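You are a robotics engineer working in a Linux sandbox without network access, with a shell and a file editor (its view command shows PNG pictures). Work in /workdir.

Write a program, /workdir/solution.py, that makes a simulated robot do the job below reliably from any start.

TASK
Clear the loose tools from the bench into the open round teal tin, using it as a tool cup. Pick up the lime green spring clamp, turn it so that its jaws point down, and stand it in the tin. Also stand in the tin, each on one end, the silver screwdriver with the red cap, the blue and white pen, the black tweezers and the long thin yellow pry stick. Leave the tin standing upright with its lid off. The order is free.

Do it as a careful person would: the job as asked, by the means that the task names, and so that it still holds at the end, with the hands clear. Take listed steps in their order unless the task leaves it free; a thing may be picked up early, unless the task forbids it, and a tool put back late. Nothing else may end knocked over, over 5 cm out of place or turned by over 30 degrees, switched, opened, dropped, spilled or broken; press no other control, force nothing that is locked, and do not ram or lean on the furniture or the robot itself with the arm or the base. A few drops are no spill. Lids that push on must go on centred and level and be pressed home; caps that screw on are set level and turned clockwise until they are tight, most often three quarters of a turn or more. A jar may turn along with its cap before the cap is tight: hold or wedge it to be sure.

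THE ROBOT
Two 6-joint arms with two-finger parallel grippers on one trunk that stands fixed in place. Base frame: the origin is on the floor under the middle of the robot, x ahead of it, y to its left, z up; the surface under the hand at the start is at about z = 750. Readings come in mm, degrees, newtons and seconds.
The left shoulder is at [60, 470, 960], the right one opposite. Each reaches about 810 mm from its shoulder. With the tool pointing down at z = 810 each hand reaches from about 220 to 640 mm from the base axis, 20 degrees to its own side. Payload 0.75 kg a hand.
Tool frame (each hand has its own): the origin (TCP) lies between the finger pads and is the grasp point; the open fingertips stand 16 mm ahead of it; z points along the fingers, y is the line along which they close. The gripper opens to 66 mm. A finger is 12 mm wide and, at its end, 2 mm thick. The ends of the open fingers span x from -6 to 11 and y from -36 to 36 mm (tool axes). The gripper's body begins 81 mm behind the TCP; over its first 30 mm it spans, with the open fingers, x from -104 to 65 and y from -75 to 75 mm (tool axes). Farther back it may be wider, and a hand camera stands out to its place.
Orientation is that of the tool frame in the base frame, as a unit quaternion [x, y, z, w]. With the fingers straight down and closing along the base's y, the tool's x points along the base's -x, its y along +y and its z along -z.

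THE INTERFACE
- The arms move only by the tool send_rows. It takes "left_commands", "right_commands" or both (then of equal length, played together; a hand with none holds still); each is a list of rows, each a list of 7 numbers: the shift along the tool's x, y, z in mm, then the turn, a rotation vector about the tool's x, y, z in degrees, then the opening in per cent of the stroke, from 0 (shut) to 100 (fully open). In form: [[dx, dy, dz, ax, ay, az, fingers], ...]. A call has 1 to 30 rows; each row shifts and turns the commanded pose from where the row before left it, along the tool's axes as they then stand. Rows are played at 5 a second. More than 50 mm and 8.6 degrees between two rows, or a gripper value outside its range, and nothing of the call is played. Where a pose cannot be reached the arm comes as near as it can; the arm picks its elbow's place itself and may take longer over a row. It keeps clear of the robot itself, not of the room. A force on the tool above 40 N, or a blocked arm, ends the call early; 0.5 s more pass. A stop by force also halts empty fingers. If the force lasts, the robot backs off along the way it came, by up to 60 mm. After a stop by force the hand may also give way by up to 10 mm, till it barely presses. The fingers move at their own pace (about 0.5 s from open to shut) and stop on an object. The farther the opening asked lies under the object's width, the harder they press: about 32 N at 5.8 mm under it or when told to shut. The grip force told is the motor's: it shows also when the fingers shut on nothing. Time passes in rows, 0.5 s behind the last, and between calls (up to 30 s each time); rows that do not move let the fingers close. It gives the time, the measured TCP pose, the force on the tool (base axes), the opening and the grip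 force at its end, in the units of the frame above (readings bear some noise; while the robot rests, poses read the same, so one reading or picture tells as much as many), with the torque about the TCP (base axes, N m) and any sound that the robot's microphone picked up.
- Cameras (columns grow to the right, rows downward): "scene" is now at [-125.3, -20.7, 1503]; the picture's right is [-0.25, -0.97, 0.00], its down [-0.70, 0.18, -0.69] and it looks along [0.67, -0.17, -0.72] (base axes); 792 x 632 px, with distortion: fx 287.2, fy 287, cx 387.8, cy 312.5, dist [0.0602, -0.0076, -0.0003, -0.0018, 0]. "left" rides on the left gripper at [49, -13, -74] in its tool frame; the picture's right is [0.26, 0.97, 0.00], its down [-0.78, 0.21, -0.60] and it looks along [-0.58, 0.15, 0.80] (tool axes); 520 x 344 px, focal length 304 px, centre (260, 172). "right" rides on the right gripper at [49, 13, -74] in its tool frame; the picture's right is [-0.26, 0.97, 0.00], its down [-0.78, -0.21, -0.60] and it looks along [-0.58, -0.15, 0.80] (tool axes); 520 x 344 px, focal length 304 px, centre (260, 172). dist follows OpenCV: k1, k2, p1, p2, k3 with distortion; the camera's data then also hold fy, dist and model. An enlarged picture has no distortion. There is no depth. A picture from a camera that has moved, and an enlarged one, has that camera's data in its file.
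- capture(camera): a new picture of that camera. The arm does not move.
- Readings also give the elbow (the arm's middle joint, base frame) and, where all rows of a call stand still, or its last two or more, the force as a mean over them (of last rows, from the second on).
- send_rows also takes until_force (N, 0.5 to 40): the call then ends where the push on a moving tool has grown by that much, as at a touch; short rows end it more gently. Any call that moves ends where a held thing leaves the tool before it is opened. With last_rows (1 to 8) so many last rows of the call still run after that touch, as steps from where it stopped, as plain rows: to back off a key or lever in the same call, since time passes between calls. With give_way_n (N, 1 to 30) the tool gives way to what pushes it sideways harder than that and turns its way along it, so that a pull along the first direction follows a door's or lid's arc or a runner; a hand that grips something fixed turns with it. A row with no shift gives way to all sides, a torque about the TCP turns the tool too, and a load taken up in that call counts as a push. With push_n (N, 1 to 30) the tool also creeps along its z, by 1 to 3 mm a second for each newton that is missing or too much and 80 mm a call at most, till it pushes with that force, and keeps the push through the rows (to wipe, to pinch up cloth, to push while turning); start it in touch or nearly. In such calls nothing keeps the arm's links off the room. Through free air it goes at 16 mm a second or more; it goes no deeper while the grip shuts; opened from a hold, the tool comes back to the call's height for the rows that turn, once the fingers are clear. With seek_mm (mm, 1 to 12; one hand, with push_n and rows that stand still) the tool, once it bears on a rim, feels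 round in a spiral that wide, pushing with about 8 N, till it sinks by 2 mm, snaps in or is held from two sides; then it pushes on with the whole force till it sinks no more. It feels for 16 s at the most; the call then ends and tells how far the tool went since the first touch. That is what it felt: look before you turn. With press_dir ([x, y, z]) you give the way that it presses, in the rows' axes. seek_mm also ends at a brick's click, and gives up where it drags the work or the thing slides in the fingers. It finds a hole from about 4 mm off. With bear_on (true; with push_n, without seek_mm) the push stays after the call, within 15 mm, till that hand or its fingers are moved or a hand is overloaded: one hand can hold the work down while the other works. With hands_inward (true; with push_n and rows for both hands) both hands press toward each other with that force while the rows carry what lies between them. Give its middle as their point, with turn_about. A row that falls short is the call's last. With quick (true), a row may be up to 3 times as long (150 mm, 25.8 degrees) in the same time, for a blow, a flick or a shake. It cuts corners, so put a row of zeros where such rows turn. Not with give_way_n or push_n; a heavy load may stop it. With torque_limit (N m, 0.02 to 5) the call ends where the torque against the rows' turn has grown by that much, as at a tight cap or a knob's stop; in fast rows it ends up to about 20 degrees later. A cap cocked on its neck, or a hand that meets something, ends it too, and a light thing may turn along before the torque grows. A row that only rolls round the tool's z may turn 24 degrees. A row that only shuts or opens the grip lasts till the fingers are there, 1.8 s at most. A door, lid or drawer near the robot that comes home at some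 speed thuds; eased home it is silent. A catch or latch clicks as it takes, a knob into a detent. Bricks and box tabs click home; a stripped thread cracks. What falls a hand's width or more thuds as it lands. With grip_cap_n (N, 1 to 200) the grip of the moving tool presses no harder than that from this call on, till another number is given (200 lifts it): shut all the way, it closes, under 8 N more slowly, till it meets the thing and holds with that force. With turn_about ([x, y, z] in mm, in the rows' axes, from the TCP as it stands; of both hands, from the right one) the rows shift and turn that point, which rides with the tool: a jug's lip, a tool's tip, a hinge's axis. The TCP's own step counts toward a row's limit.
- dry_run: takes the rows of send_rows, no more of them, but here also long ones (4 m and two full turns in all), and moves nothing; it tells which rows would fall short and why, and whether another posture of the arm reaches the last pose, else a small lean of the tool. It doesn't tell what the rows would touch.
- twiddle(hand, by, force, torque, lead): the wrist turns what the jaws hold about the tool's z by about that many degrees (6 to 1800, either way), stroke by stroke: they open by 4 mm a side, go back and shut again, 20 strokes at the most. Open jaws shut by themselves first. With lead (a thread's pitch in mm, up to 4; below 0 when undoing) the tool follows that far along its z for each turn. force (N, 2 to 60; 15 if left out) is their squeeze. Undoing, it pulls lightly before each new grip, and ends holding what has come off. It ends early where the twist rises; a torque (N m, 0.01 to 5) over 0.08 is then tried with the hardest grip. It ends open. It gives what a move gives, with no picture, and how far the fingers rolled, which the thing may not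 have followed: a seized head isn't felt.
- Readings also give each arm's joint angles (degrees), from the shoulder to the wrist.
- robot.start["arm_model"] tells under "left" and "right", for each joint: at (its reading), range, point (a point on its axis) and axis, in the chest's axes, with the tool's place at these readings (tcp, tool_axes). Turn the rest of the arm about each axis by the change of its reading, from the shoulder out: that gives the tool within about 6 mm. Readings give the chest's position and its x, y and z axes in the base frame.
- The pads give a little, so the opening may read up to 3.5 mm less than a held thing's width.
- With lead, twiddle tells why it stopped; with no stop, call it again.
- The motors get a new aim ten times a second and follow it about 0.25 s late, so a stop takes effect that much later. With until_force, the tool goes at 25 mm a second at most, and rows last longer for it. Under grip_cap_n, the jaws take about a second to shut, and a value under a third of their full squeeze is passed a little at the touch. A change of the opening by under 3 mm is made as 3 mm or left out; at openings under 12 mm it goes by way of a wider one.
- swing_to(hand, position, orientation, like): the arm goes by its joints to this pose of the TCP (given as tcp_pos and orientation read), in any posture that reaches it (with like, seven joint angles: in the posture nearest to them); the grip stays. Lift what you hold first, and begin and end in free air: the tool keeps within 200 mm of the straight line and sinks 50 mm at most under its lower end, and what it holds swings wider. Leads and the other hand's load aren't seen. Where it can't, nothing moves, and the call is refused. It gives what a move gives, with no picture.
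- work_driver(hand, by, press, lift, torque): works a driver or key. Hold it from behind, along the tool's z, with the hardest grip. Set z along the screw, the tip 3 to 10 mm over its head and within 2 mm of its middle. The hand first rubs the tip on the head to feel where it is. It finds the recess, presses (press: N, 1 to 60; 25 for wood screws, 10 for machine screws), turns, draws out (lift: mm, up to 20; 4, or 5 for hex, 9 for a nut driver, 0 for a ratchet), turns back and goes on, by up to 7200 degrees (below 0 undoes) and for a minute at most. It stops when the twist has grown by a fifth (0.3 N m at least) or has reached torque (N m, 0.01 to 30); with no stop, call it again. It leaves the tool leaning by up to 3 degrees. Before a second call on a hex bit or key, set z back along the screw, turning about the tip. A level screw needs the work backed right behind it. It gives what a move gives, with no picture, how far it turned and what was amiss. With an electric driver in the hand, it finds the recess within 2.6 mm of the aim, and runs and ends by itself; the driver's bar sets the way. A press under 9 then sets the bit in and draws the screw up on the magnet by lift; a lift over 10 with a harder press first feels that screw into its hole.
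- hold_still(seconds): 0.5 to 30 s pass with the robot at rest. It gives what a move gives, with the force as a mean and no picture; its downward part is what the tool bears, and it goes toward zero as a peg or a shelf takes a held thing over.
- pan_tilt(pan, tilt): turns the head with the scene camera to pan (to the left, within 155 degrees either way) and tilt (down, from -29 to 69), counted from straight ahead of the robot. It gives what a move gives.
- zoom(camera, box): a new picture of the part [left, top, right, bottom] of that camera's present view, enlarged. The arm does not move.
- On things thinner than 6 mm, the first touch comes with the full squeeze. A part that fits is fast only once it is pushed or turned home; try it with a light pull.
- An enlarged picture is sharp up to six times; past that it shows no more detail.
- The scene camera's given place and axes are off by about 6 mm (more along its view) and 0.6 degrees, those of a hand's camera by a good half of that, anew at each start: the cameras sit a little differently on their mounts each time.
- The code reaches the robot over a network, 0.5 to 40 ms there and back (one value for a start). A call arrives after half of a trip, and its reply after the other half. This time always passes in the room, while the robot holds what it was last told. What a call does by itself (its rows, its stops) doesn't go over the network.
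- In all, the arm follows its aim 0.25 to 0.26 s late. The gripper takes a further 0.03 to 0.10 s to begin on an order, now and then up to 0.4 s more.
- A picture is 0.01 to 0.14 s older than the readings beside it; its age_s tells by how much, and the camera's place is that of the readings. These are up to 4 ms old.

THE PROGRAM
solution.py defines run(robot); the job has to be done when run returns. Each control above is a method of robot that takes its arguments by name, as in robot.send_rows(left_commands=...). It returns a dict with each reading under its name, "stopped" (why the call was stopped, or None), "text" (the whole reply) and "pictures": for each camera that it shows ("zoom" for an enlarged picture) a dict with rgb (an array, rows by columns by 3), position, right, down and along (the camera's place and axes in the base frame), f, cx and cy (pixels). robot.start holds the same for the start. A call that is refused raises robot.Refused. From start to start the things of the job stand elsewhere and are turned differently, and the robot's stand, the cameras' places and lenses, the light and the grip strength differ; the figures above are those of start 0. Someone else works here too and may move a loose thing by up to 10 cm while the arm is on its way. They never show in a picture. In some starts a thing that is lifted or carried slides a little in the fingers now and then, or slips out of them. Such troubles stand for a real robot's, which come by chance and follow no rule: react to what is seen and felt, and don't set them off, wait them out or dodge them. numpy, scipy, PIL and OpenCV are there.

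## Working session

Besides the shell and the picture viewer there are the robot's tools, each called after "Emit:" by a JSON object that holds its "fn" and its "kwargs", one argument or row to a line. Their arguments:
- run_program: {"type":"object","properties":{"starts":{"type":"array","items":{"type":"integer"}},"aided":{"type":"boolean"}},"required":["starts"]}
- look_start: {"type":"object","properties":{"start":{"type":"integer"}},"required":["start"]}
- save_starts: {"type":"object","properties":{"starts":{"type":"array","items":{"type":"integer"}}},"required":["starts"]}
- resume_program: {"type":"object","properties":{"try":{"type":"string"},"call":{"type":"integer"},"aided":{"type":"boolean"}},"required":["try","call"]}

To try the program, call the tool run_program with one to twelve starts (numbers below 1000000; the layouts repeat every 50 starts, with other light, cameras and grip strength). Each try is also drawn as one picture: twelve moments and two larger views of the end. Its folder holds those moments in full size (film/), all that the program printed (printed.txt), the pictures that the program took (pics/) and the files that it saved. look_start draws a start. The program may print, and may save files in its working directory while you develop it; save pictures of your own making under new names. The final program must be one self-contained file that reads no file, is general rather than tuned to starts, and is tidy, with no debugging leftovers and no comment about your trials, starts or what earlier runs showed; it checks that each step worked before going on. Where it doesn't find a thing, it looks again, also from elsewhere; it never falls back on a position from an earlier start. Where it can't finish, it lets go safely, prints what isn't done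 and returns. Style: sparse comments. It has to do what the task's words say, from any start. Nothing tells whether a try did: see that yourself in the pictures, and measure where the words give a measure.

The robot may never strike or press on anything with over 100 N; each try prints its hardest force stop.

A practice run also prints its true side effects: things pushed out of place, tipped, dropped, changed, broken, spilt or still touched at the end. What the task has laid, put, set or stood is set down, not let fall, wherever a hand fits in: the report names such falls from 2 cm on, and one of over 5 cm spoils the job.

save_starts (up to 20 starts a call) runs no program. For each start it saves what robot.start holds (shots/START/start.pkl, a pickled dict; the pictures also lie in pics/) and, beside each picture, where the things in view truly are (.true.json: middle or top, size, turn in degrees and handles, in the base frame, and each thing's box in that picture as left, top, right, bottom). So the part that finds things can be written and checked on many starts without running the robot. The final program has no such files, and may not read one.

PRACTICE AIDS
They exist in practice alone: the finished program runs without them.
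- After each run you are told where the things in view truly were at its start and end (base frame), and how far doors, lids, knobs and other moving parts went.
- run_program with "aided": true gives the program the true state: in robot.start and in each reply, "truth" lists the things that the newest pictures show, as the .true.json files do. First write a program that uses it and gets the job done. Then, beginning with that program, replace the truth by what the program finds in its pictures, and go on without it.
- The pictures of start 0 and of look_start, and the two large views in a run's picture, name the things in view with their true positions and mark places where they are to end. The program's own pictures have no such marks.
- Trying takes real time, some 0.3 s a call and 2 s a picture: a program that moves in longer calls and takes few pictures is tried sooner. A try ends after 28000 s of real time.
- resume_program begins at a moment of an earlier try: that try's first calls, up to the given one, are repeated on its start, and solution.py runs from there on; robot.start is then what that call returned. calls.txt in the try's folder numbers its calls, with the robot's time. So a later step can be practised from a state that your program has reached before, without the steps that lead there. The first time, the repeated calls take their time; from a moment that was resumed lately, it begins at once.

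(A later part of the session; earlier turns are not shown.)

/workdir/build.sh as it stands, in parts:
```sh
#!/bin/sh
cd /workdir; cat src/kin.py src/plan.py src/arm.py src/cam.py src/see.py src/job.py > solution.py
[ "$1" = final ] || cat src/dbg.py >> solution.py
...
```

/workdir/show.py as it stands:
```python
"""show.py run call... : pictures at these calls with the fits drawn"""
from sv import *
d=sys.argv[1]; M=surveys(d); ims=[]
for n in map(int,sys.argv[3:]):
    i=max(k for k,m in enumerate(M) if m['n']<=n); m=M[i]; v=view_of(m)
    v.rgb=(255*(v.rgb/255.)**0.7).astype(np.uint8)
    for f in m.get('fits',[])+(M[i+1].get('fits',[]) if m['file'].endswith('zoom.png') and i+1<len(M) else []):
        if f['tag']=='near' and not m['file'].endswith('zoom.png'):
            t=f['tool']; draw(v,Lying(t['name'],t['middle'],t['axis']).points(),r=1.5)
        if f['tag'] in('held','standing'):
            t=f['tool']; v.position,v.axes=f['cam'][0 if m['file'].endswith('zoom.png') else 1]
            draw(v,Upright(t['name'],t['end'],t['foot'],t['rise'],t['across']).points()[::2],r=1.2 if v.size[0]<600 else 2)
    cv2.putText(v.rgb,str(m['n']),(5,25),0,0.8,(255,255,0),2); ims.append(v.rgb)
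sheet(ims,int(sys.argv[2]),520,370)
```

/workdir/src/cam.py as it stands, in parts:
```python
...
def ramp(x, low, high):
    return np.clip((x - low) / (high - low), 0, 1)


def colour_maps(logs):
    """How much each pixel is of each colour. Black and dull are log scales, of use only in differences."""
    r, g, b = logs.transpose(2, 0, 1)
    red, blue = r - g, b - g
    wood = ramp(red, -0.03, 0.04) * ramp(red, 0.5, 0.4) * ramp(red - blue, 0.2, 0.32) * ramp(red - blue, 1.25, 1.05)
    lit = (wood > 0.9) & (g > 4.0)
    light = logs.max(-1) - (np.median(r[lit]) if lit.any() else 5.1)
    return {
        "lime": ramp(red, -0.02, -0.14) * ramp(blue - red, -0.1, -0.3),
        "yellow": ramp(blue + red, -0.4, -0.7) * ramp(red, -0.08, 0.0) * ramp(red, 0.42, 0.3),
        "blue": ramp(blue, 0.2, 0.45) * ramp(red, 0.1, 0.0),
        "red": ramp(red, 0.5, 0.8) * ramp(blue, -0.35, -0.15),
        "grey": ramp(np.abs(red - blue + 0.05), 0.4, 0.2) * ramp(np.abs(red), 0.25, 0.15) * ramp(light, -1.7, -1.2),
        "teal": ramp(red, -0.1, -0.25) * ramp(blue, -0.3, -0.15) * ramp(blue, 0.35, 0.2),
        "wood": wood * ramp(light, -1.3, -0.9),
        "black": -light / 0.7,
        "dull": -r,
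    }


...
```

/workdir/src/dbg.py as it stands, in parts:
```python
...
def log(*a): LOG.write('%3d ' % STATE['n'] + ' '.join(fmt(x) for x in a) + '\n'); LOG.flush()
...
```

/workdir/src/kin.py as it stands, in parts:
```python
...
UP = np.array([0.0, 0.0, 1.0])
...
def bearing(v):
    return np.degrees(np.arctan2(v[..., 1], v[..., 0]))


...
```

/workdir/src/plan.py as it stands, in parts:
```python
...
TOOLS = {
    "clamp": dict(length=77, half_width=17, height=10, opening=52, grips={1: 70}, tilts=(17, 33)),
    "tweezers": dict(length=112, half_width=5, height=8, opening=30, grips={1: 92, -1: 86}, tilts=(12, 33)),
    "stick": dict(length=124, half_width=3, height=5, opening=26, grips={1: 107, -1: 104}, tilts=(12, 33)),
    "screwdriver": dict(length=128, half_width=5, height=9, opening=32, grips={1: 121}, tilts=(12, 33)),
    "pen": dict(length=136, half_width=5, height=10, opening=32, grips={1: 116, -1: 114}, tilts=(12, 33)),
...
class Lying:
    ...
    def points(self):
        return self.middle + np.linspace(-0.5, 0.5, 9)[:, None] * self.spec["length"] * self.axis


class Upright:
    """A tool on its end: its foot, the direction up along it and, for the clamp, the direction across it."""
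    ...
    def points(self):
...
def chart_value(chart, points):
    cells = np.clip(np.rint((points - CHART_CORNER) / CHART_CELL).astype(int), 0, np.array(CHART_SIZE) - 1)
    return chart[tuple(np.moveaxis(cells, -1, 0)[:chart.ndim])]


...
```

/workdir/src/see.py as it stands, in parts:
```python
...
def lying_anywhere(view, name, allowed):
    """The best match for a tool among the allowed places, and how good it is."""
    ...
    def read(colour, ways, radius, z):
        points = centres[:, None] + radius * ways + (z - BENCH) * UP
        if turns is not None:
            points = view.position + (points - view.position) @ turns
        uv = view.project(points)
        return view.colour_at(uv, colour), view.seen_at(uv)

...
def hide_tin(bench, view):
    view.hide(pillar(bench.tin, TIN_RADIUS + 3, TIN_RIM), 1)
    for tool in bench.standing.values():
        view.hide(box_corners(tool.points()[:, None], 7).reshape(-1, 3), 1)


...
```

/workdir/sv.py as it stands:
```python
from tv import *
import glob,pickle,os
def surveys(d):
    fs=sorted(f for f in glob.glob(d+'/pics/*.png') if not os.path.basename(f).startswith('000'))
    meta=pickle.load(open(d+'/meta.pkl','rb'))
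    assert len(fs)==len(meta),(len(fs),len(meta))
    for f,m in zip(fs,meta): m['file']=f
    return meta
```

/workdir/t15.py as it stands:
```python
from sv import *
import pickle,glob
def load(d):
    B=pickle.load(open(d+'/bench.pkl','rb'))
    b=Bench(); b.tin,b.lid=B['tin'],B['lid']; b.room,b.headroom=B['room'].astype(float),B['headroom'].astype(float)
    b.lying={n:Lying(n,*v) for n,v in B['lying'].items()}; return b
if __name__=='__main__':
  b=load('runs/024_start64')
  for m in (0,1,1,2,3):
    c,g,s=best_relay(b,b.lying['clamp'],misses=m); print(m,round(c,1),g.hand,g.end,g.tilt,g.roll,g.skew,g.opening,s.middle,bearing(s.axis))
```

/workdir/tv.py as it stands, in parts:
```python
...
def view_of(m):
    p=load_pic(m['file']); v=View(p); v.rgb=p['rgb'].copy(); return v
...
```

```bash
cd /workdir && cat > t19.py <<'EOF'
import glob,re,sys,numpy as np,collections
R=[]
for d in sorted(glob.glob('runs/0[12]*_start*')):
    if d[5:8]<sys.argv[1]: continue
    try: L=open(d+'/log.txt').read().splitlines()
    except Exception: continue
    cur=None
    for l in L:
        w=l.replace('[',' ').replace(']',' ').split()
        if len(w)<2: continue
        if w[1]=='PICK' and len(w)>=10: cur=(d[5:],w[0],w[2],w[3],*map(float,w[4:10]))
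        elif cur and w[1]=='lifted': R.append((cur,'ok',w[2])); cur=None
        elif cur and w[1]=='SETBACK': R.append((cur,' '.join(w[2:]),'')); cur=None
print(len(R))
C=collections.defaultdict(lambda:[0,0])
for c,r,w in R:
    if r!='ok': print(*c,r)
    if r=='ok' or 'fingers' in r: C[(c[2] if c[2]!='clamp' else 'clamp%d'%(c[5]==70),abs(c[7]),abs(c[8]))][r!='ok']+=1
for k in sorted(C): print(k,C[k],end='; ')
EOF
python t19.py 017
```

```text
295
017_start18 444 pen right -1.0 114.0 12.0 0.0 0.0 1.6 the hand is not over it
017_start18 477 pen right -1.0 114.0 19.0 0.0 0.0 3.3 the hand is not over it
021_start56 6 clamp right 1.0 70.0 17.0 6.0 -24.0 3.2 it is not in the fingers
021_start59 442 screwdriver left 1.0 107.0 19.0 0.0 -12.0 1.0 it is not where it was
021_start59 448 screwdriver left 1.0 107.0 19.0 0.0 0.0 1.4 it is not where it was
021_start59 454 screwdriver left 1.0 107.0 19.0 0.0 0.0 1.8 it is not where it was
021_start59 567 screwdriver left 1.0 107.0 19.0 0.0 0.0 1.0 it is not where it was
021_start59 573 screwdriver left 1.0 107.0 19.0 -6.0 0.0 4.0 it is not where it was
021_start59 579 screwdriver left 1.0 107.0 26.0 0.0 0.0 2.4 it is not where it was
024_start64 6 clamp right -1.0 45.0 -36.0 12.0 -42.0 8.5 it is not in the fingers
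024_start64 25 clamp right -1.0 45.0 -44.0 18.0 -28.0 16.4 the hand is not over it
024_start64 37 clamp right -1.0 45.0 -44.0 6.0 -42.0 21.0 it is not in the fingers
024_start64 365 clamp right -1.0 45.0 -44.0 12.0 -28.0 23.2 it is not where it was
024_start64 371 clamp right -1.0 45.0 -44.0 12.0 -28.0 26.6 it is not where it was
024_start64 377 clamp right -1.0 45.0 -44.0 12.0 -28.0 30.0 it is not in the fingers
025_start14 6 clamp right 1.0 32.0 33.0 -6.0 -42.0 7.5 it is not in the fingers
025_start20 20 clamp right -1.0 45.0 -12.0 18.0 -42.0 13.2 it is not in the fingers
025_start20 69 clamp right -1.0 45.0 -12.0 18.0 -42.0 24.2 it is not in the fingers
025_start20 101 clamp right -1.0 45.0 -12.0 18.0 -42.0 42.0 the hand is not over it
025_start20 220 stick left -1.0 104.0 12.0 6.0 12.0 1.9 it is not in the fingers
025_start20 240 stick left 1.0 107.0 12.0 0.0 12.0 3.5 it is not in the fingers
025_start20 309 stick left 1.0 107.0 26.0 0.0 12.0 2.4 it is not where it was
025_start20 481 clamp right -1.0 45.0 -12.0 18.0 -42.0 49.8 it is not in the fingers
025_start20 500 clamp right -1.0 45.0 -12.0 18.0 -42.0 61.2 it is not in the fingers
025_start20 523 clamp right -1.0 45.0 -12.0 18.0 -42.0 68.3 it is not in the fingers
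025_start20 560 stick left 1.0 107.0 26.0 0.0 12.0 3.5 it is not where it was
025_start20 566 stick left 1.0 107.0 12.0 0.0 0.0 0.6 it is not where it was
025_start20 572 stick left 1.0 107.0 12.0 0.0 0.0 2.8 it is not where it was
025_start25 70 tweezers left -1.0 86.0 12.0 -12.0 -12.0 3.2 it is not in the fingers
025_start64 6 clamp right 1.0 32.0 38.0 -18.0 -28.0 8.7 it is not in the fingers
025_start64 25 clamp right 1.0 32.0 33.0 -24.0 -28.0 23.6 it is not in the fingers
025_start64 42 clamp right 1.0 32.0 38.0 -18.0 -28.0 30.4 it is not in the fingers
('clamp0', 0.0, 0.0) [30, 0]; ('clamp0', 0.0, 12.0) [1, 0]; ('clamp0', 6.0, 0.0) [8, 0]; ('clamp0', 6.0, 12.0) [1, 0]; ('clamp0', 6.0, 28.0) [4, 0]; ('clamp0', 6.0, 42.0) [0, 2]; ('clamp0', 12.0, 28.0) [0, 1]; ('clamp0', 12.0, 42.0) [0, 1]; ('clamp0', 18.0, 0.0) [1, 0]; ('clamp0', 18.0, 28.0) [0, 2]; ('clamp0', 18.0, 42.0) [0, 5]; ('clamp0', 24.0, 28.0) [0, 1]; ('clamp1', 0.0, 0.0) [15, 0]; ('clamp1', 0.0, 12.0) [2, 0]; ('clamp1', 0.0, 24.0) [1, 0]; ('clamp1', 6.0, 0.0) [1, 0]; ('clamp1', 6.0, 24.0) [0, 1]; ('clamp1', 12.0, 0.0) [2, 0]; ('pen', 0.0, 0.0) [39, 0]; ('pen', 0.0, 12.0) [8, 0]; ('pen', 6.0, 12.0) [2, 0]; ('pen', 6.0, 14.0) [1, 0]; ('pen', 6.0, 24.0) [1, 0]; ('screwdriver', 0.0, 0.0) [43, 0]; ('screwdriver', 0.0, 12.0) [4, 0]; ('screwdriver', 6.0, 0.0) [3, 0]; ('screwdriver', 6.0, 12.0) [3, 0]; ('screwdriver', 6.0, 14.0) [2, 0]; ('screwdriver', 6.0, 28.0) [1, 0]; ('stick', 0.0, 0.0) [40, 0]; ('stick', 0.0, 12.0) [1, 1]; ('stick', 6.0, 0.0) [1, 0]; ('stick', 6.0, 12.0) [1, 1]; ('tweezers', 0.0, 0.0) [34, 0]; ('tweezers', 0.0, 12.0) [7, 0]; ('tweezers', 0.0, 14.0) [1, 0]; ('tweezers', 6.0, 0.0) [1, 0]; ('tweezers', 6.0, 12.0) [3, 0]; ('tweezers', 12.0, 12.0) [0, 1]; ('tweezers', 12.0, 28.0) [1, 0]; 
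```

```bash
cd /workdir && awk '$1>=214 && $1<=312' runs/025_start20/log.txt | cut -c1-150; awk '$1>=221 && $1<=253' runs/025_start20/trace.txt | cut -c1-150;  python show.py runs/025_start20 3 222 225 242 245 311 562
```

```text
215   align 0.84 tin 0.83 [415.2 97.8] [-3.0 -1.8 9.7] [-1.6 -12.0 11.0]
215     in tweezers 0.22 [-15.4 -0.9 4.1] lean 32@-0
220 SURVEY t=299 tin 0.64, tin 0.86, lid 0.38, lid 0.97, cla 0.78, sti -0.00, scr -1.00, pen 0.83, cla -1.00, sti 0.78, scr 0.84, pen 0.02 tin [415.1 
220 PICK stick left [-1.0 104.0 12.0 6.0 12.0 1.9]
222   near 0.22 [12.9 -2.0] 2.93
225   near 0.33 [1.6 1.4] 0.29
232   felt True [-1.8 2.6 -14.9] astray [-1.5 1.1] force [-13.0 9.5 15.6]
236 SETBACK it is not in the fingers
240 SURVEY t=329 tin 0.64, tin 0.85, lid 0.38, lid 0.97, cla 0.78, sti -0.00, scr -1.00, pen 0.83, cla -1.00, sti 0.79, scr 0.84, pen 0.03 tin [415.1 
240 PICK stick left [1.0 107.0 12.0 0.0 12.0 3.5]
242   near 0.49 [19.6 -3.1] 3.60
245   near 0.40 [1.5 1.2] 0.00
249   felt True [-1.1 -0.1 -11.3] astray [-2.3 0.6] force [-22.9 12.7 8.7]
253 SETBACK it is not in the fingers
257 SURVEY t=352 tin 0.64, tin 0.86, lid 0.39, lid 0.97, cla 0.78, sti -0.03, scr -1.00, pen 0.83, cla -1.00, sti 0.81, scr 0.83, pen 0.02 tin [415.1 
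257 RELAY to [440.0 230.0] 15.00
257 PICK stick left [1.0 62.0 0.0 0.0 0.0 1.7]
259   near 0.68 [19.8 -0.1] 3.81
262   near 0.64 [1.2 1.3] 0.33
267   felt True [-2.5 0.5 -12.0] astray [-2.3 0.7] force [-19.0 13.6 12.6]
271   lifted 3.60 grip z 2.90
271   lay [450.2 230.0 766.0]
276   felt True [-1.6 1.0 -6.9] astray [-2.3 2.5] force [-17.9 11.5 12.8]
283 SURVEY t=391 tin 0.64, tin 0.85, lid 0.38, lid 0.97, cla 0.78, sti -0.01, scr -1.00, pen 0.83, cla -1.00, sti 0.83, scr 0.84, pen 0.02 tin [415.1 
283 RELAY to [440.0 230.0] 15.00
283 PICK stick left [1.0 62.0 0.0 0.0 0.0 2.0]
285   near 0.50 [16.7 -5.4] 3.77
288   near 0.63 [1.2 1.6] 0.12
293   felt True [-2.4 0.9 -12.2] astray [-1.8 0.5] force [-17.4 9.3 12.8]
297   lifted 3.60 grip z 2.00
297   lay [448.3 227.0 766.0]
302   felt True [-2.0 1.0 -7.7] astray [-1.8 1.3] force [-9.0 5.3 9.9]
309 SURVEY t=426 tin 0.64, tin 0.86, lid 0.39, lid 0.97, cla 0.78, sti -0.02, scr -1.00, pen 0.83, cla -1.00, sti 0.82, scr 0.83, pen 0.02 tin [415.1 
309 PICK stick left [1.0 107.0 26.0 0.0 12.0 2.4]
311   near 0.17 [10.3 1.4] 3.29
311 SETBACK it is not where it was
221 l travel<pick    p [348.7 220.7 813.9] cmd-p [2.0 -5.2 1.0] F [-8.6 8.7 3.9] w 66.0/66 g 0 q [  47   19  116  -19   43 -122]
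223 l line<pick      p [363.4 213.8 790.2] cmd-p [3.0 -2.3 1.5] F [-9.1 8.7 5.2] w 32.1/32 g 0 q [  47   25  113  -20   41 -118]
224 l line<pick      p [364.2 212.7 783.2] cmd-p [-1.7 1.1 -1.1] F [1.7 -3.1 6.3] w 32.1/32 g 0 q [  47   26  113  -21   39 -118]
226 l line<feel      p [363.1 213.4 779.6] cmd-p [-1.3 1.1 -1.6] F [-0.6 -1.0 5.7] w 32.1/32 g 0 q [  47   26  113  -21   39 -118]
227 l feel<pick      p [362.5 214.0 777.3] cmd-p [-0.4 0.8 -1.3] F [0.3 -1.6 7.2] w 32.1/32 g 0 q [  47   27  113  -21   38 -118]
228 l feel<pick      p [362.9 214.2 775.3] cmd-p [-0.1 0.7 -1.3] F [0.6 -1.9 5.5] w 32.1/32 g 0 q [  47   27  113  -21   38 -118]
229 l feel<pick      p [362.7 215.1 772.0] cmd-p [0.5 -0.2 -0.0] F [-1.9 1.0 5.4] w 32.1/32 g 0 q [  47   27  113  -21   38 -117]
230 l feel<pick      p [362.4 215.3 769.4] cmd-p [1.3 -0.8 0.6] F [-3.8 3.0 5.4] w 32.1/32 g 0 q [  46   28  113  -21   38 -117]
231 l feel<pick      p [362.3 215.5 768.5] cmd-p [2.1 -1.5 -0.5] F [-8.5 5.6 8.8] w 31.8/32 g 0 q [  46   28  113  -21   37 -117]
232 l feel<pick      p [362.4 215.3 768.3] cmd-p [2.7 -1.9 -2.3] F [-13.0 9.5 15.6] w 31.5/32 g 0 q [  46   28  113  -21   37 -117]
233 l grip<pick      p [362.4 215.2 768.4] cmd-p [2.7 -1.8 1.6] F [-12.6 9.3 10.9] w 31.2/32 g 0 q [  46   28  113  -21   37 -117]
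234 l grip<pick      p [363.1 215.4 767.7] cmd-p [2.0 -2.0 2.3] F [-6.4 5.7 3.9] w 14.1/14 g 0 q [  46   28  113  -21   38 -117]
235 l grip<pick      p [364.5 214.6 769.9] cmd-p [0.6 -1.2 -1.2] F [-4.2 3.6 9.0] w 0.0/0 g 20 q [  46   28  113  -21   38 -117]
236 l line<pick      p [363.2 217.9 814.0] cmd-p [5.0 -6.0 16.9] F [-3.3 1.4 -10.6] w 0.0/0 g 21 q [  46   22  112  -18   46 -121]
237 l travel<park    p [301.4 486.0 1001.8] cmd-p [-2.7 0.9 3.5] F [12.6 -0.1 2.3] w 66.0/66 g 0 q [ -4 -28 128   0  70   0]
241 l travel<pick    p [442.4 198.3 808.2] cmd-p [2.1 -3.8 3.8] F [-15.6 10.5 0.4] w 66.0/66 g 0 q [33 42 77  7 73 29]
243 l line<pick      p [465.3 197.0 786.4] cmd-p [4.8 -2.2 3.7] F [-17.2 9.2 4.4] w 31.8/32 g 0 q [31 47 71  7 73 31]
244 l line<pick      p [466.2 197.2 780.1] cmd-p [-0.7 -0.9 -0.5] F [4.4 -3.0 5.4] w 31.8/32 g 0 q [31 47 71  7 72 31]
246 l line<feel      p [465.4 197.5 775.6] cmd-p [-0.5 -0.9 0.2] F [4.8 -2.9 4.9] w 31.8/32 g 0 q [31 48 72  7 71 31]
247 l feel<pick      p [464.3 198.3 771.5] cmd-p [1.6 -2.1 2.3] F [-7.4 4.5 5.8] w 31.8/32 g 0 q [31 48 72  7 71 31]
248 l feel<pick      p [463.9 198.1 768.7] cmd-p [3.4 -2.7 3.1] F [-20.6 10.5 4.2] w 31.8/32 g 0 q [31 49 71  7 71 31]
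249 l feel<pick      p [465.1 197.1 768.8] cmd-p [3.8 -2.5 1.0] F [-22.9 12.7 8.7] w 31.5/32 g 0 q [31 49 71  7 72 30]
250 l grip<pick      p [465.4 197.0 768.9] cmd-p [3.5 -2.4 4.9] F [-15.2 9.6 3.8] w 31.5/32 g 0 q [31 49 71  7 72 30]
251 l grip<pick      p [465.8 196.6 769.1] cmd-p [3.1 -2.0 4.7] F [-17.3 10.4 3.4] w 13.5/14 g 0 q [31 49 71  7 72 31]
252 l grip<pick      p [467.5 195.7 772.1] cmd-p [1.4 -1.1 1.7] F [-18.2 10.0 5.9] w 0.0/0 g 22 q [31 49 70  7 72 31]
253 l line<pick      p [466.6 198.8 812.5] cmd-p [6.3 -4.1 27.5] F [-2.8 0.5 -8.8] w 0.0/0 g 21 q [31 45 68  7 78 32]
```

View /workdir/v/a.png

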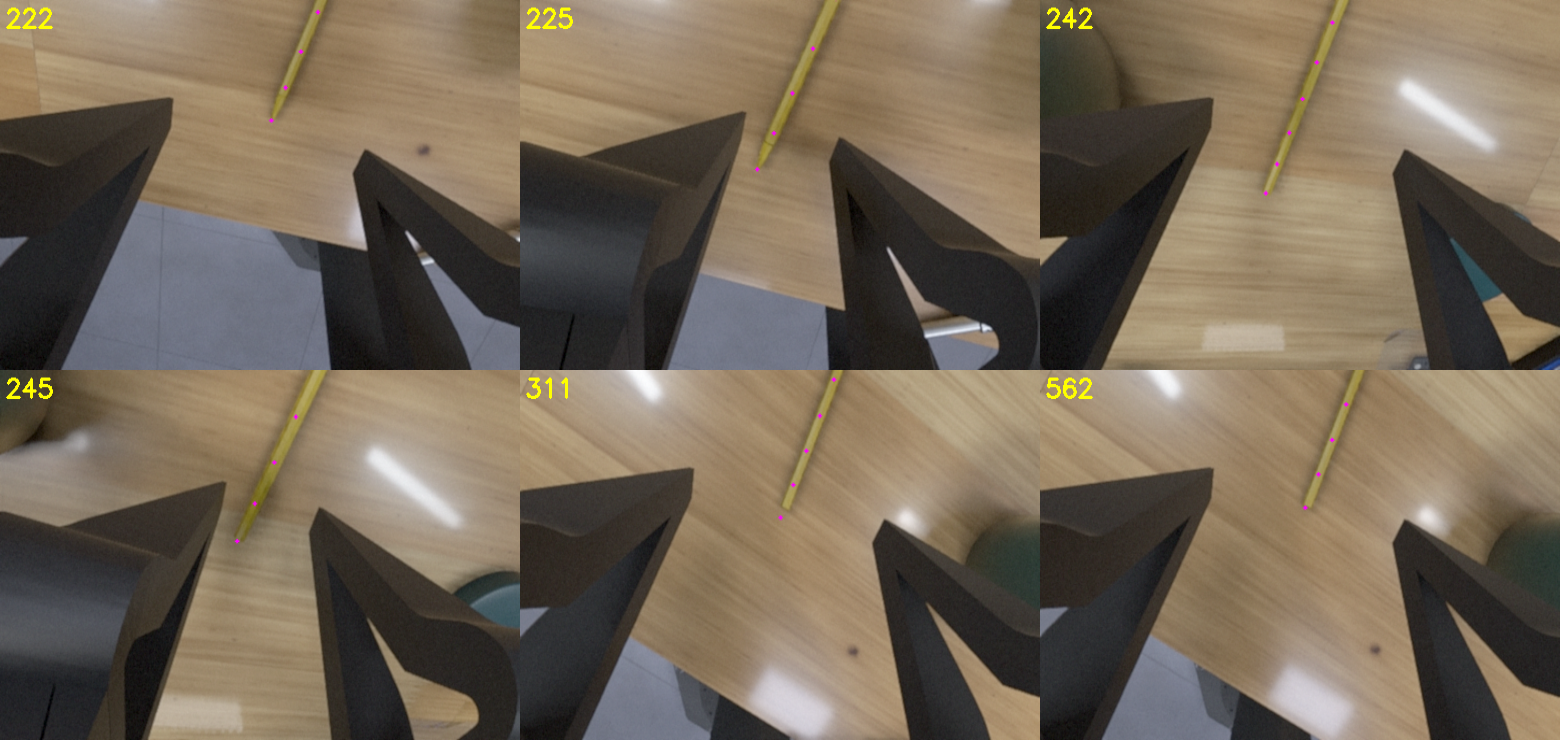

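```bash
cd /workdir && cat > t20.py <<'EOF'
from t15 import *
seen=set()
for d in sorted(glob.glob('runs/0*_start*'),reverse=True):
    n=int(d.split('start')[1])%50
    if n in seen or not os.path.exists(d+'/bench.pkl'): continue
    seen.add(n); b=load(d); out=[]
    for name,t in b.lying.items():
        g=chart_value(b.headroom,t.points()+25*UP)
        if g.min()<60: out.append('%s (%.0f %.0f %.0f) min %.0f max %.0f'%(name[:3],*t.middle[:2],bearing(t.axis),g.min(),g.max()))
    print(n,d[5:],'; '.join(out))
EOF
python t20.py; ls shots | tr '\n' ' '
```

```text
14 025_start64 cla (616 -52 111) min 57 max 81
25 025_start25 twe (550 110 -176) min 57 max 131
24 025_start24 
23 025_start23 
22 025_start22 twe (596 243 152) min 45 max 115
21 025_start21 cla (538 -31 100) min 37 max 48
20 025_start20 cla (509 -51 88) min 32 max 37; twe (542 112 -114) min 24 max 37; scr (301 97 -61) min 58 max 109
17 024_start67 
16 024_start66 twe (615 196 -4) min 45 max 159
15 024_start65 
13 024_start63 cla (512 -137 169) min 27 max 99
12 024_start62 cla (505 -19 179) min 39 max 117
11 024_start61 
9 024_start59 twe (652 289 -179) min 29 max 115; pen (581 -173 -168) min 35 max 166
10 021_start60 
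8 021_start58 cla (604 -157 -138) min 32 max 94; twe (614 187 -171) min 51 max 165; pen (576 -64 151) min 27 max 150; sti (443 307 113) min 50 max 127
7 021_start57 
6 021_start56 twe (522 146 -34) min 57 max 153
4 021_start54 twe (619 219 159) min 33 max 129
2 021_start52 cla (552 -162 -125) min 45 max 87
5 018_start55 twe (581 259 11) min 39 max 144
3 018_start53 pen (500 -28 -164) min 43 max 171
1 018_start51 
0 018_start50 twe (593 129 92) min 58 max 69
18 018_start18 
19 017_start19 cla (576 -208 -163) min 27 max 98
0 1 10 11 12 13 14 15 16 17 18 19 2 3 4 5 6 7 8 9 
```

```bash
cd /workdir && grep -B1 -h -E "SETBACK (it is not where|the hand is not)" runs/0[12]*/log.txt | grep near; grep -h " near " runs/02[1-5]*/log.txt | awk '{print $3}' | sort -n | head -30 | tr '\n' ' '; grep -h "SURVEY" runs/02[1-5]*/log.txt | grep -o -E "(cla|twe|sti|scr|pen) -?[0-9]\.[0-9]+" | awk '$2>0.2 && $2<0.72{k=$1" "substr($2,1,3); c[k]++} END{for(k in c) print k, c[k]}' | sort | tr '\n' ';'
```

```text
455   near 0.32 [-0.3 -0.2] 0.32
488   near 0.35 [0.9 -0.5] 0.27
444   near 0.06 [-10.8 -9.2] 0.45
450   near 0.05 [-9.9 -7.2] 3.38
456   near 0.05 [-11.4 -8.1] 0.95
569   near 0.06 [-11.2 -9.2] 1.51
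575   near 0.06 [-9.2 -6.4] 4.33
581   near 0.04 [-12.2 -10.8] -0.55
 33   near 0.15 [-4.9 0.1] -2.79
367   near 0.18 [-6.5 17.8] -9.52
373   near 0.17 [-6.9 7.7] -10.30
112   near 0.07 [0.9 1.0] -1.63
311   near 0.17 [10.3 1.4] 3.29
562   near 0.16 [14.2 2.0] 2.70
568   near 0.17 [17.4 0.1] 4.27
574   near 0.17 [15.5 -0.6] 3.86
0.04 0.05 0.05 0.06 0.06 0.06 0.07 0.15 0.16 0.16 0.17 0.17 0.17 0.17 0.17 0.18 0.20 0.20 0.21 0.21 0.22 0.22 0.23 0.24 0.24 0.25 0.25 0.27 0.28 0.29 cla 0.3 4;cla 0.5 1;cla 0.6 2;scr 0.2 1;scr 0.3 12;scr 0.4 11;scr 0.5 9;scr 0.6 20;scr 0.7 6;sti 0.2 2;sti 0.3 4;sti 0.4 10;sti 0.5 20;sti 0.6 8;twe 0.2 7;twe 0.3 34;twe 0.4 42;twe 0.5 13;
```

```bash
cd /workdir && cat > t21.py <<'EOF'
from t15 import *
for d in sorted(glob.glob('runs/02[145]_start*')):
    M=surveys(d); b=load(d)
    i=max(k for k,m in enumerate(M) if any(f['tag']=='survey' for f in m.get('fits',[])))
    j=max(k for k in range(i+1) if M[k]['file'].endswith('scene.png'))
    f=[f for f in M[i]['fits'] if f['tag']=='survey'][0]; b.tin=f['tin']; b.standing={}
    for m in M:
        for g in m.get('fits',[]):
            if g['tag']=='standing': t=g['tool']; b.standing[t['name']]=Upright(t['name'],t['end'],t['foot'],t['rise'],t['across'])
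    free = ndimage.maximum_filter(b.room, 13) > 20; out={}
    for m in M[j+1:i+1]:
        if not m['file'].endswith('zoom.png'): continue
        v=view_of(m); hide_tin(b,v)
        for n in TOOLS:
            t,val=lying_anywhere(v,n,lambda p: chart_value(free,p))
            if val>out.get(n,(0.15,))[0]: out[n]=(val,t.middle[:2].round())
    print(d[5:],i-j,' '.join('%s %.2f %s'%(n[:3],*v) for n,v in out.items()),flush=True)
EOF
time python t21.py
```

```text
021_start16 2 twe 0.25 [665. -61.]
021_start52 2 twe 0.47 [ 620. -146.]
021_start54 2 twe 0.37 [ 647. -110.]
021_start56 2 twe 0.47 [ 574. -121.]
021_start57 2 twe 0.37 [ 625. -118.]
021_start58 2 twe 0.34 [ 665. -103.]
021_start59 2 twe 0.47 [678. -99.] scr 0.69 [640. 148.]
021_start60 2 twe 0.38 [ 611. -115.]
024_start59 2 twe 0.46 [678. -99.]
024_start61 2 twe 0.44 [632. -58.]
024_start62 2 twe 0.31 [ 586. -113.] pen 0.22 [585. -90.]
024_start63 2 twe 0.41 [ 572. -105.]
024_start64 2 cla 0.80 [616. -46.] twe 0.39 [ 687. -116.]
024_start65 2 twe 0.39 [ 663. -100.]
024_start66 2 twe 0.37 [ 664. -108.]
024_start67 2 twe 0.41 [ 583. -110.]
025_start14 2 twe 0.47 [ 667. -110.]
025_start20 2 cla 0.78 [509. -51.] twe 0.35 [ 540. -113.] sti 0.82 [431. 232.]
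025_start21 2 twe 0.53 [ 582. -156.]
025_start22 2 twe 0.37 [ 633. -121.] pen 0.22 [634. -88.]
025_start23 2 twe 0.33 [ 627. -158.]
025_start24 2 twe 0.46 [ 578. -105.]
025_start25 2 twe 0.48 [ 615. -110.] scr 0.58 [455.  47.]
025_start64 2 cla 0.80 [651. -54.] twe 0.41 [ 687. -116.]
real	0m47.449s
user	0m48.907s
sys	0m0.992s
```

```bash
cd /workdir && cp -r src src_025 && python - <<'EOF'
s=open('src/cam.py').read()
s=s.replace('"black": -light / 0.7,','"black": -light / 0.7 - 0.8 * ramp(blue, 0.2, 0.4),')
open('src/cam.py','w').write(s)
s=open('t21.py').read()
s=s.replace("for n in TOOLS:","for n in ['tweezers']:").replace("    print(d[5:]","    out['true']=(max(lying_anywhere(view_of(m),'tweezers',lambda p: chart_value(free,p))[1] for m in M[1:3]),'')\n    print(d[5:]")
open('t22.py','w').write(s)
EOF
time python t22.py
```

```text
021_start16 2 tru 0.81 
021_start52 2 twe 0.18 [ 604. -529.] tru 0.85 
021_start54 2 twe 0.28 [724.  35.] tru 0.84 
021_start56 2 twe 0.22 [ 561. -509.] tru 0.85 
021_start57 2 twe 0.16 [701.  39.] tru 0.82 
021_start58 2 twe 0.25 [742.  28.] tru 0.82 
021_start59 2 twe 0.27 [646. 142.] tru 0.84 
021_start60 2 twe 0.19 [684.  38.] tru 0.79 
024_start59 2 twe 0.27 [755.  50.] tru 0.84 
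024_start61 2 twe 0.22 [707.  98.] tru 0.82 
024_start62 2 twe 0.19 [658.  30.] tru 0.79 
024_start63 2 tru 0.82 
024_start64 2 twe 0.16 [765.  31.] tru 0.80 
024_start65 2 twe 0.18 [737.  52.] tru 0.82 
024_start66 2 tru 0.83 
024_start67 2 twe 0.16 [ 645. -265.] tru 0.85 
025_start14 2 twe 0.34 [ 726. -264.] tru 0.83 
025_start20 2 tru 0.46 
025_start21 2 twe 0.29 [ 582. -164.] tru 0.85 
025_start22 2 twe 0.18 [710.  18.] tru 0.85 
025_start23 2 twe 0.25 [691.   3.] tru 0.84 
025_start24 2 twe 0.21 [ 563. -494.] tru 0.85 
025_start25 2 twe 0.36 [ 677. -261.] tru 0.82 
025_start64 2 twe 0.20 [768.  38.] tru 0.80 
real	0m46.970s
user	0m47.925s
sys	0m0.751s
```

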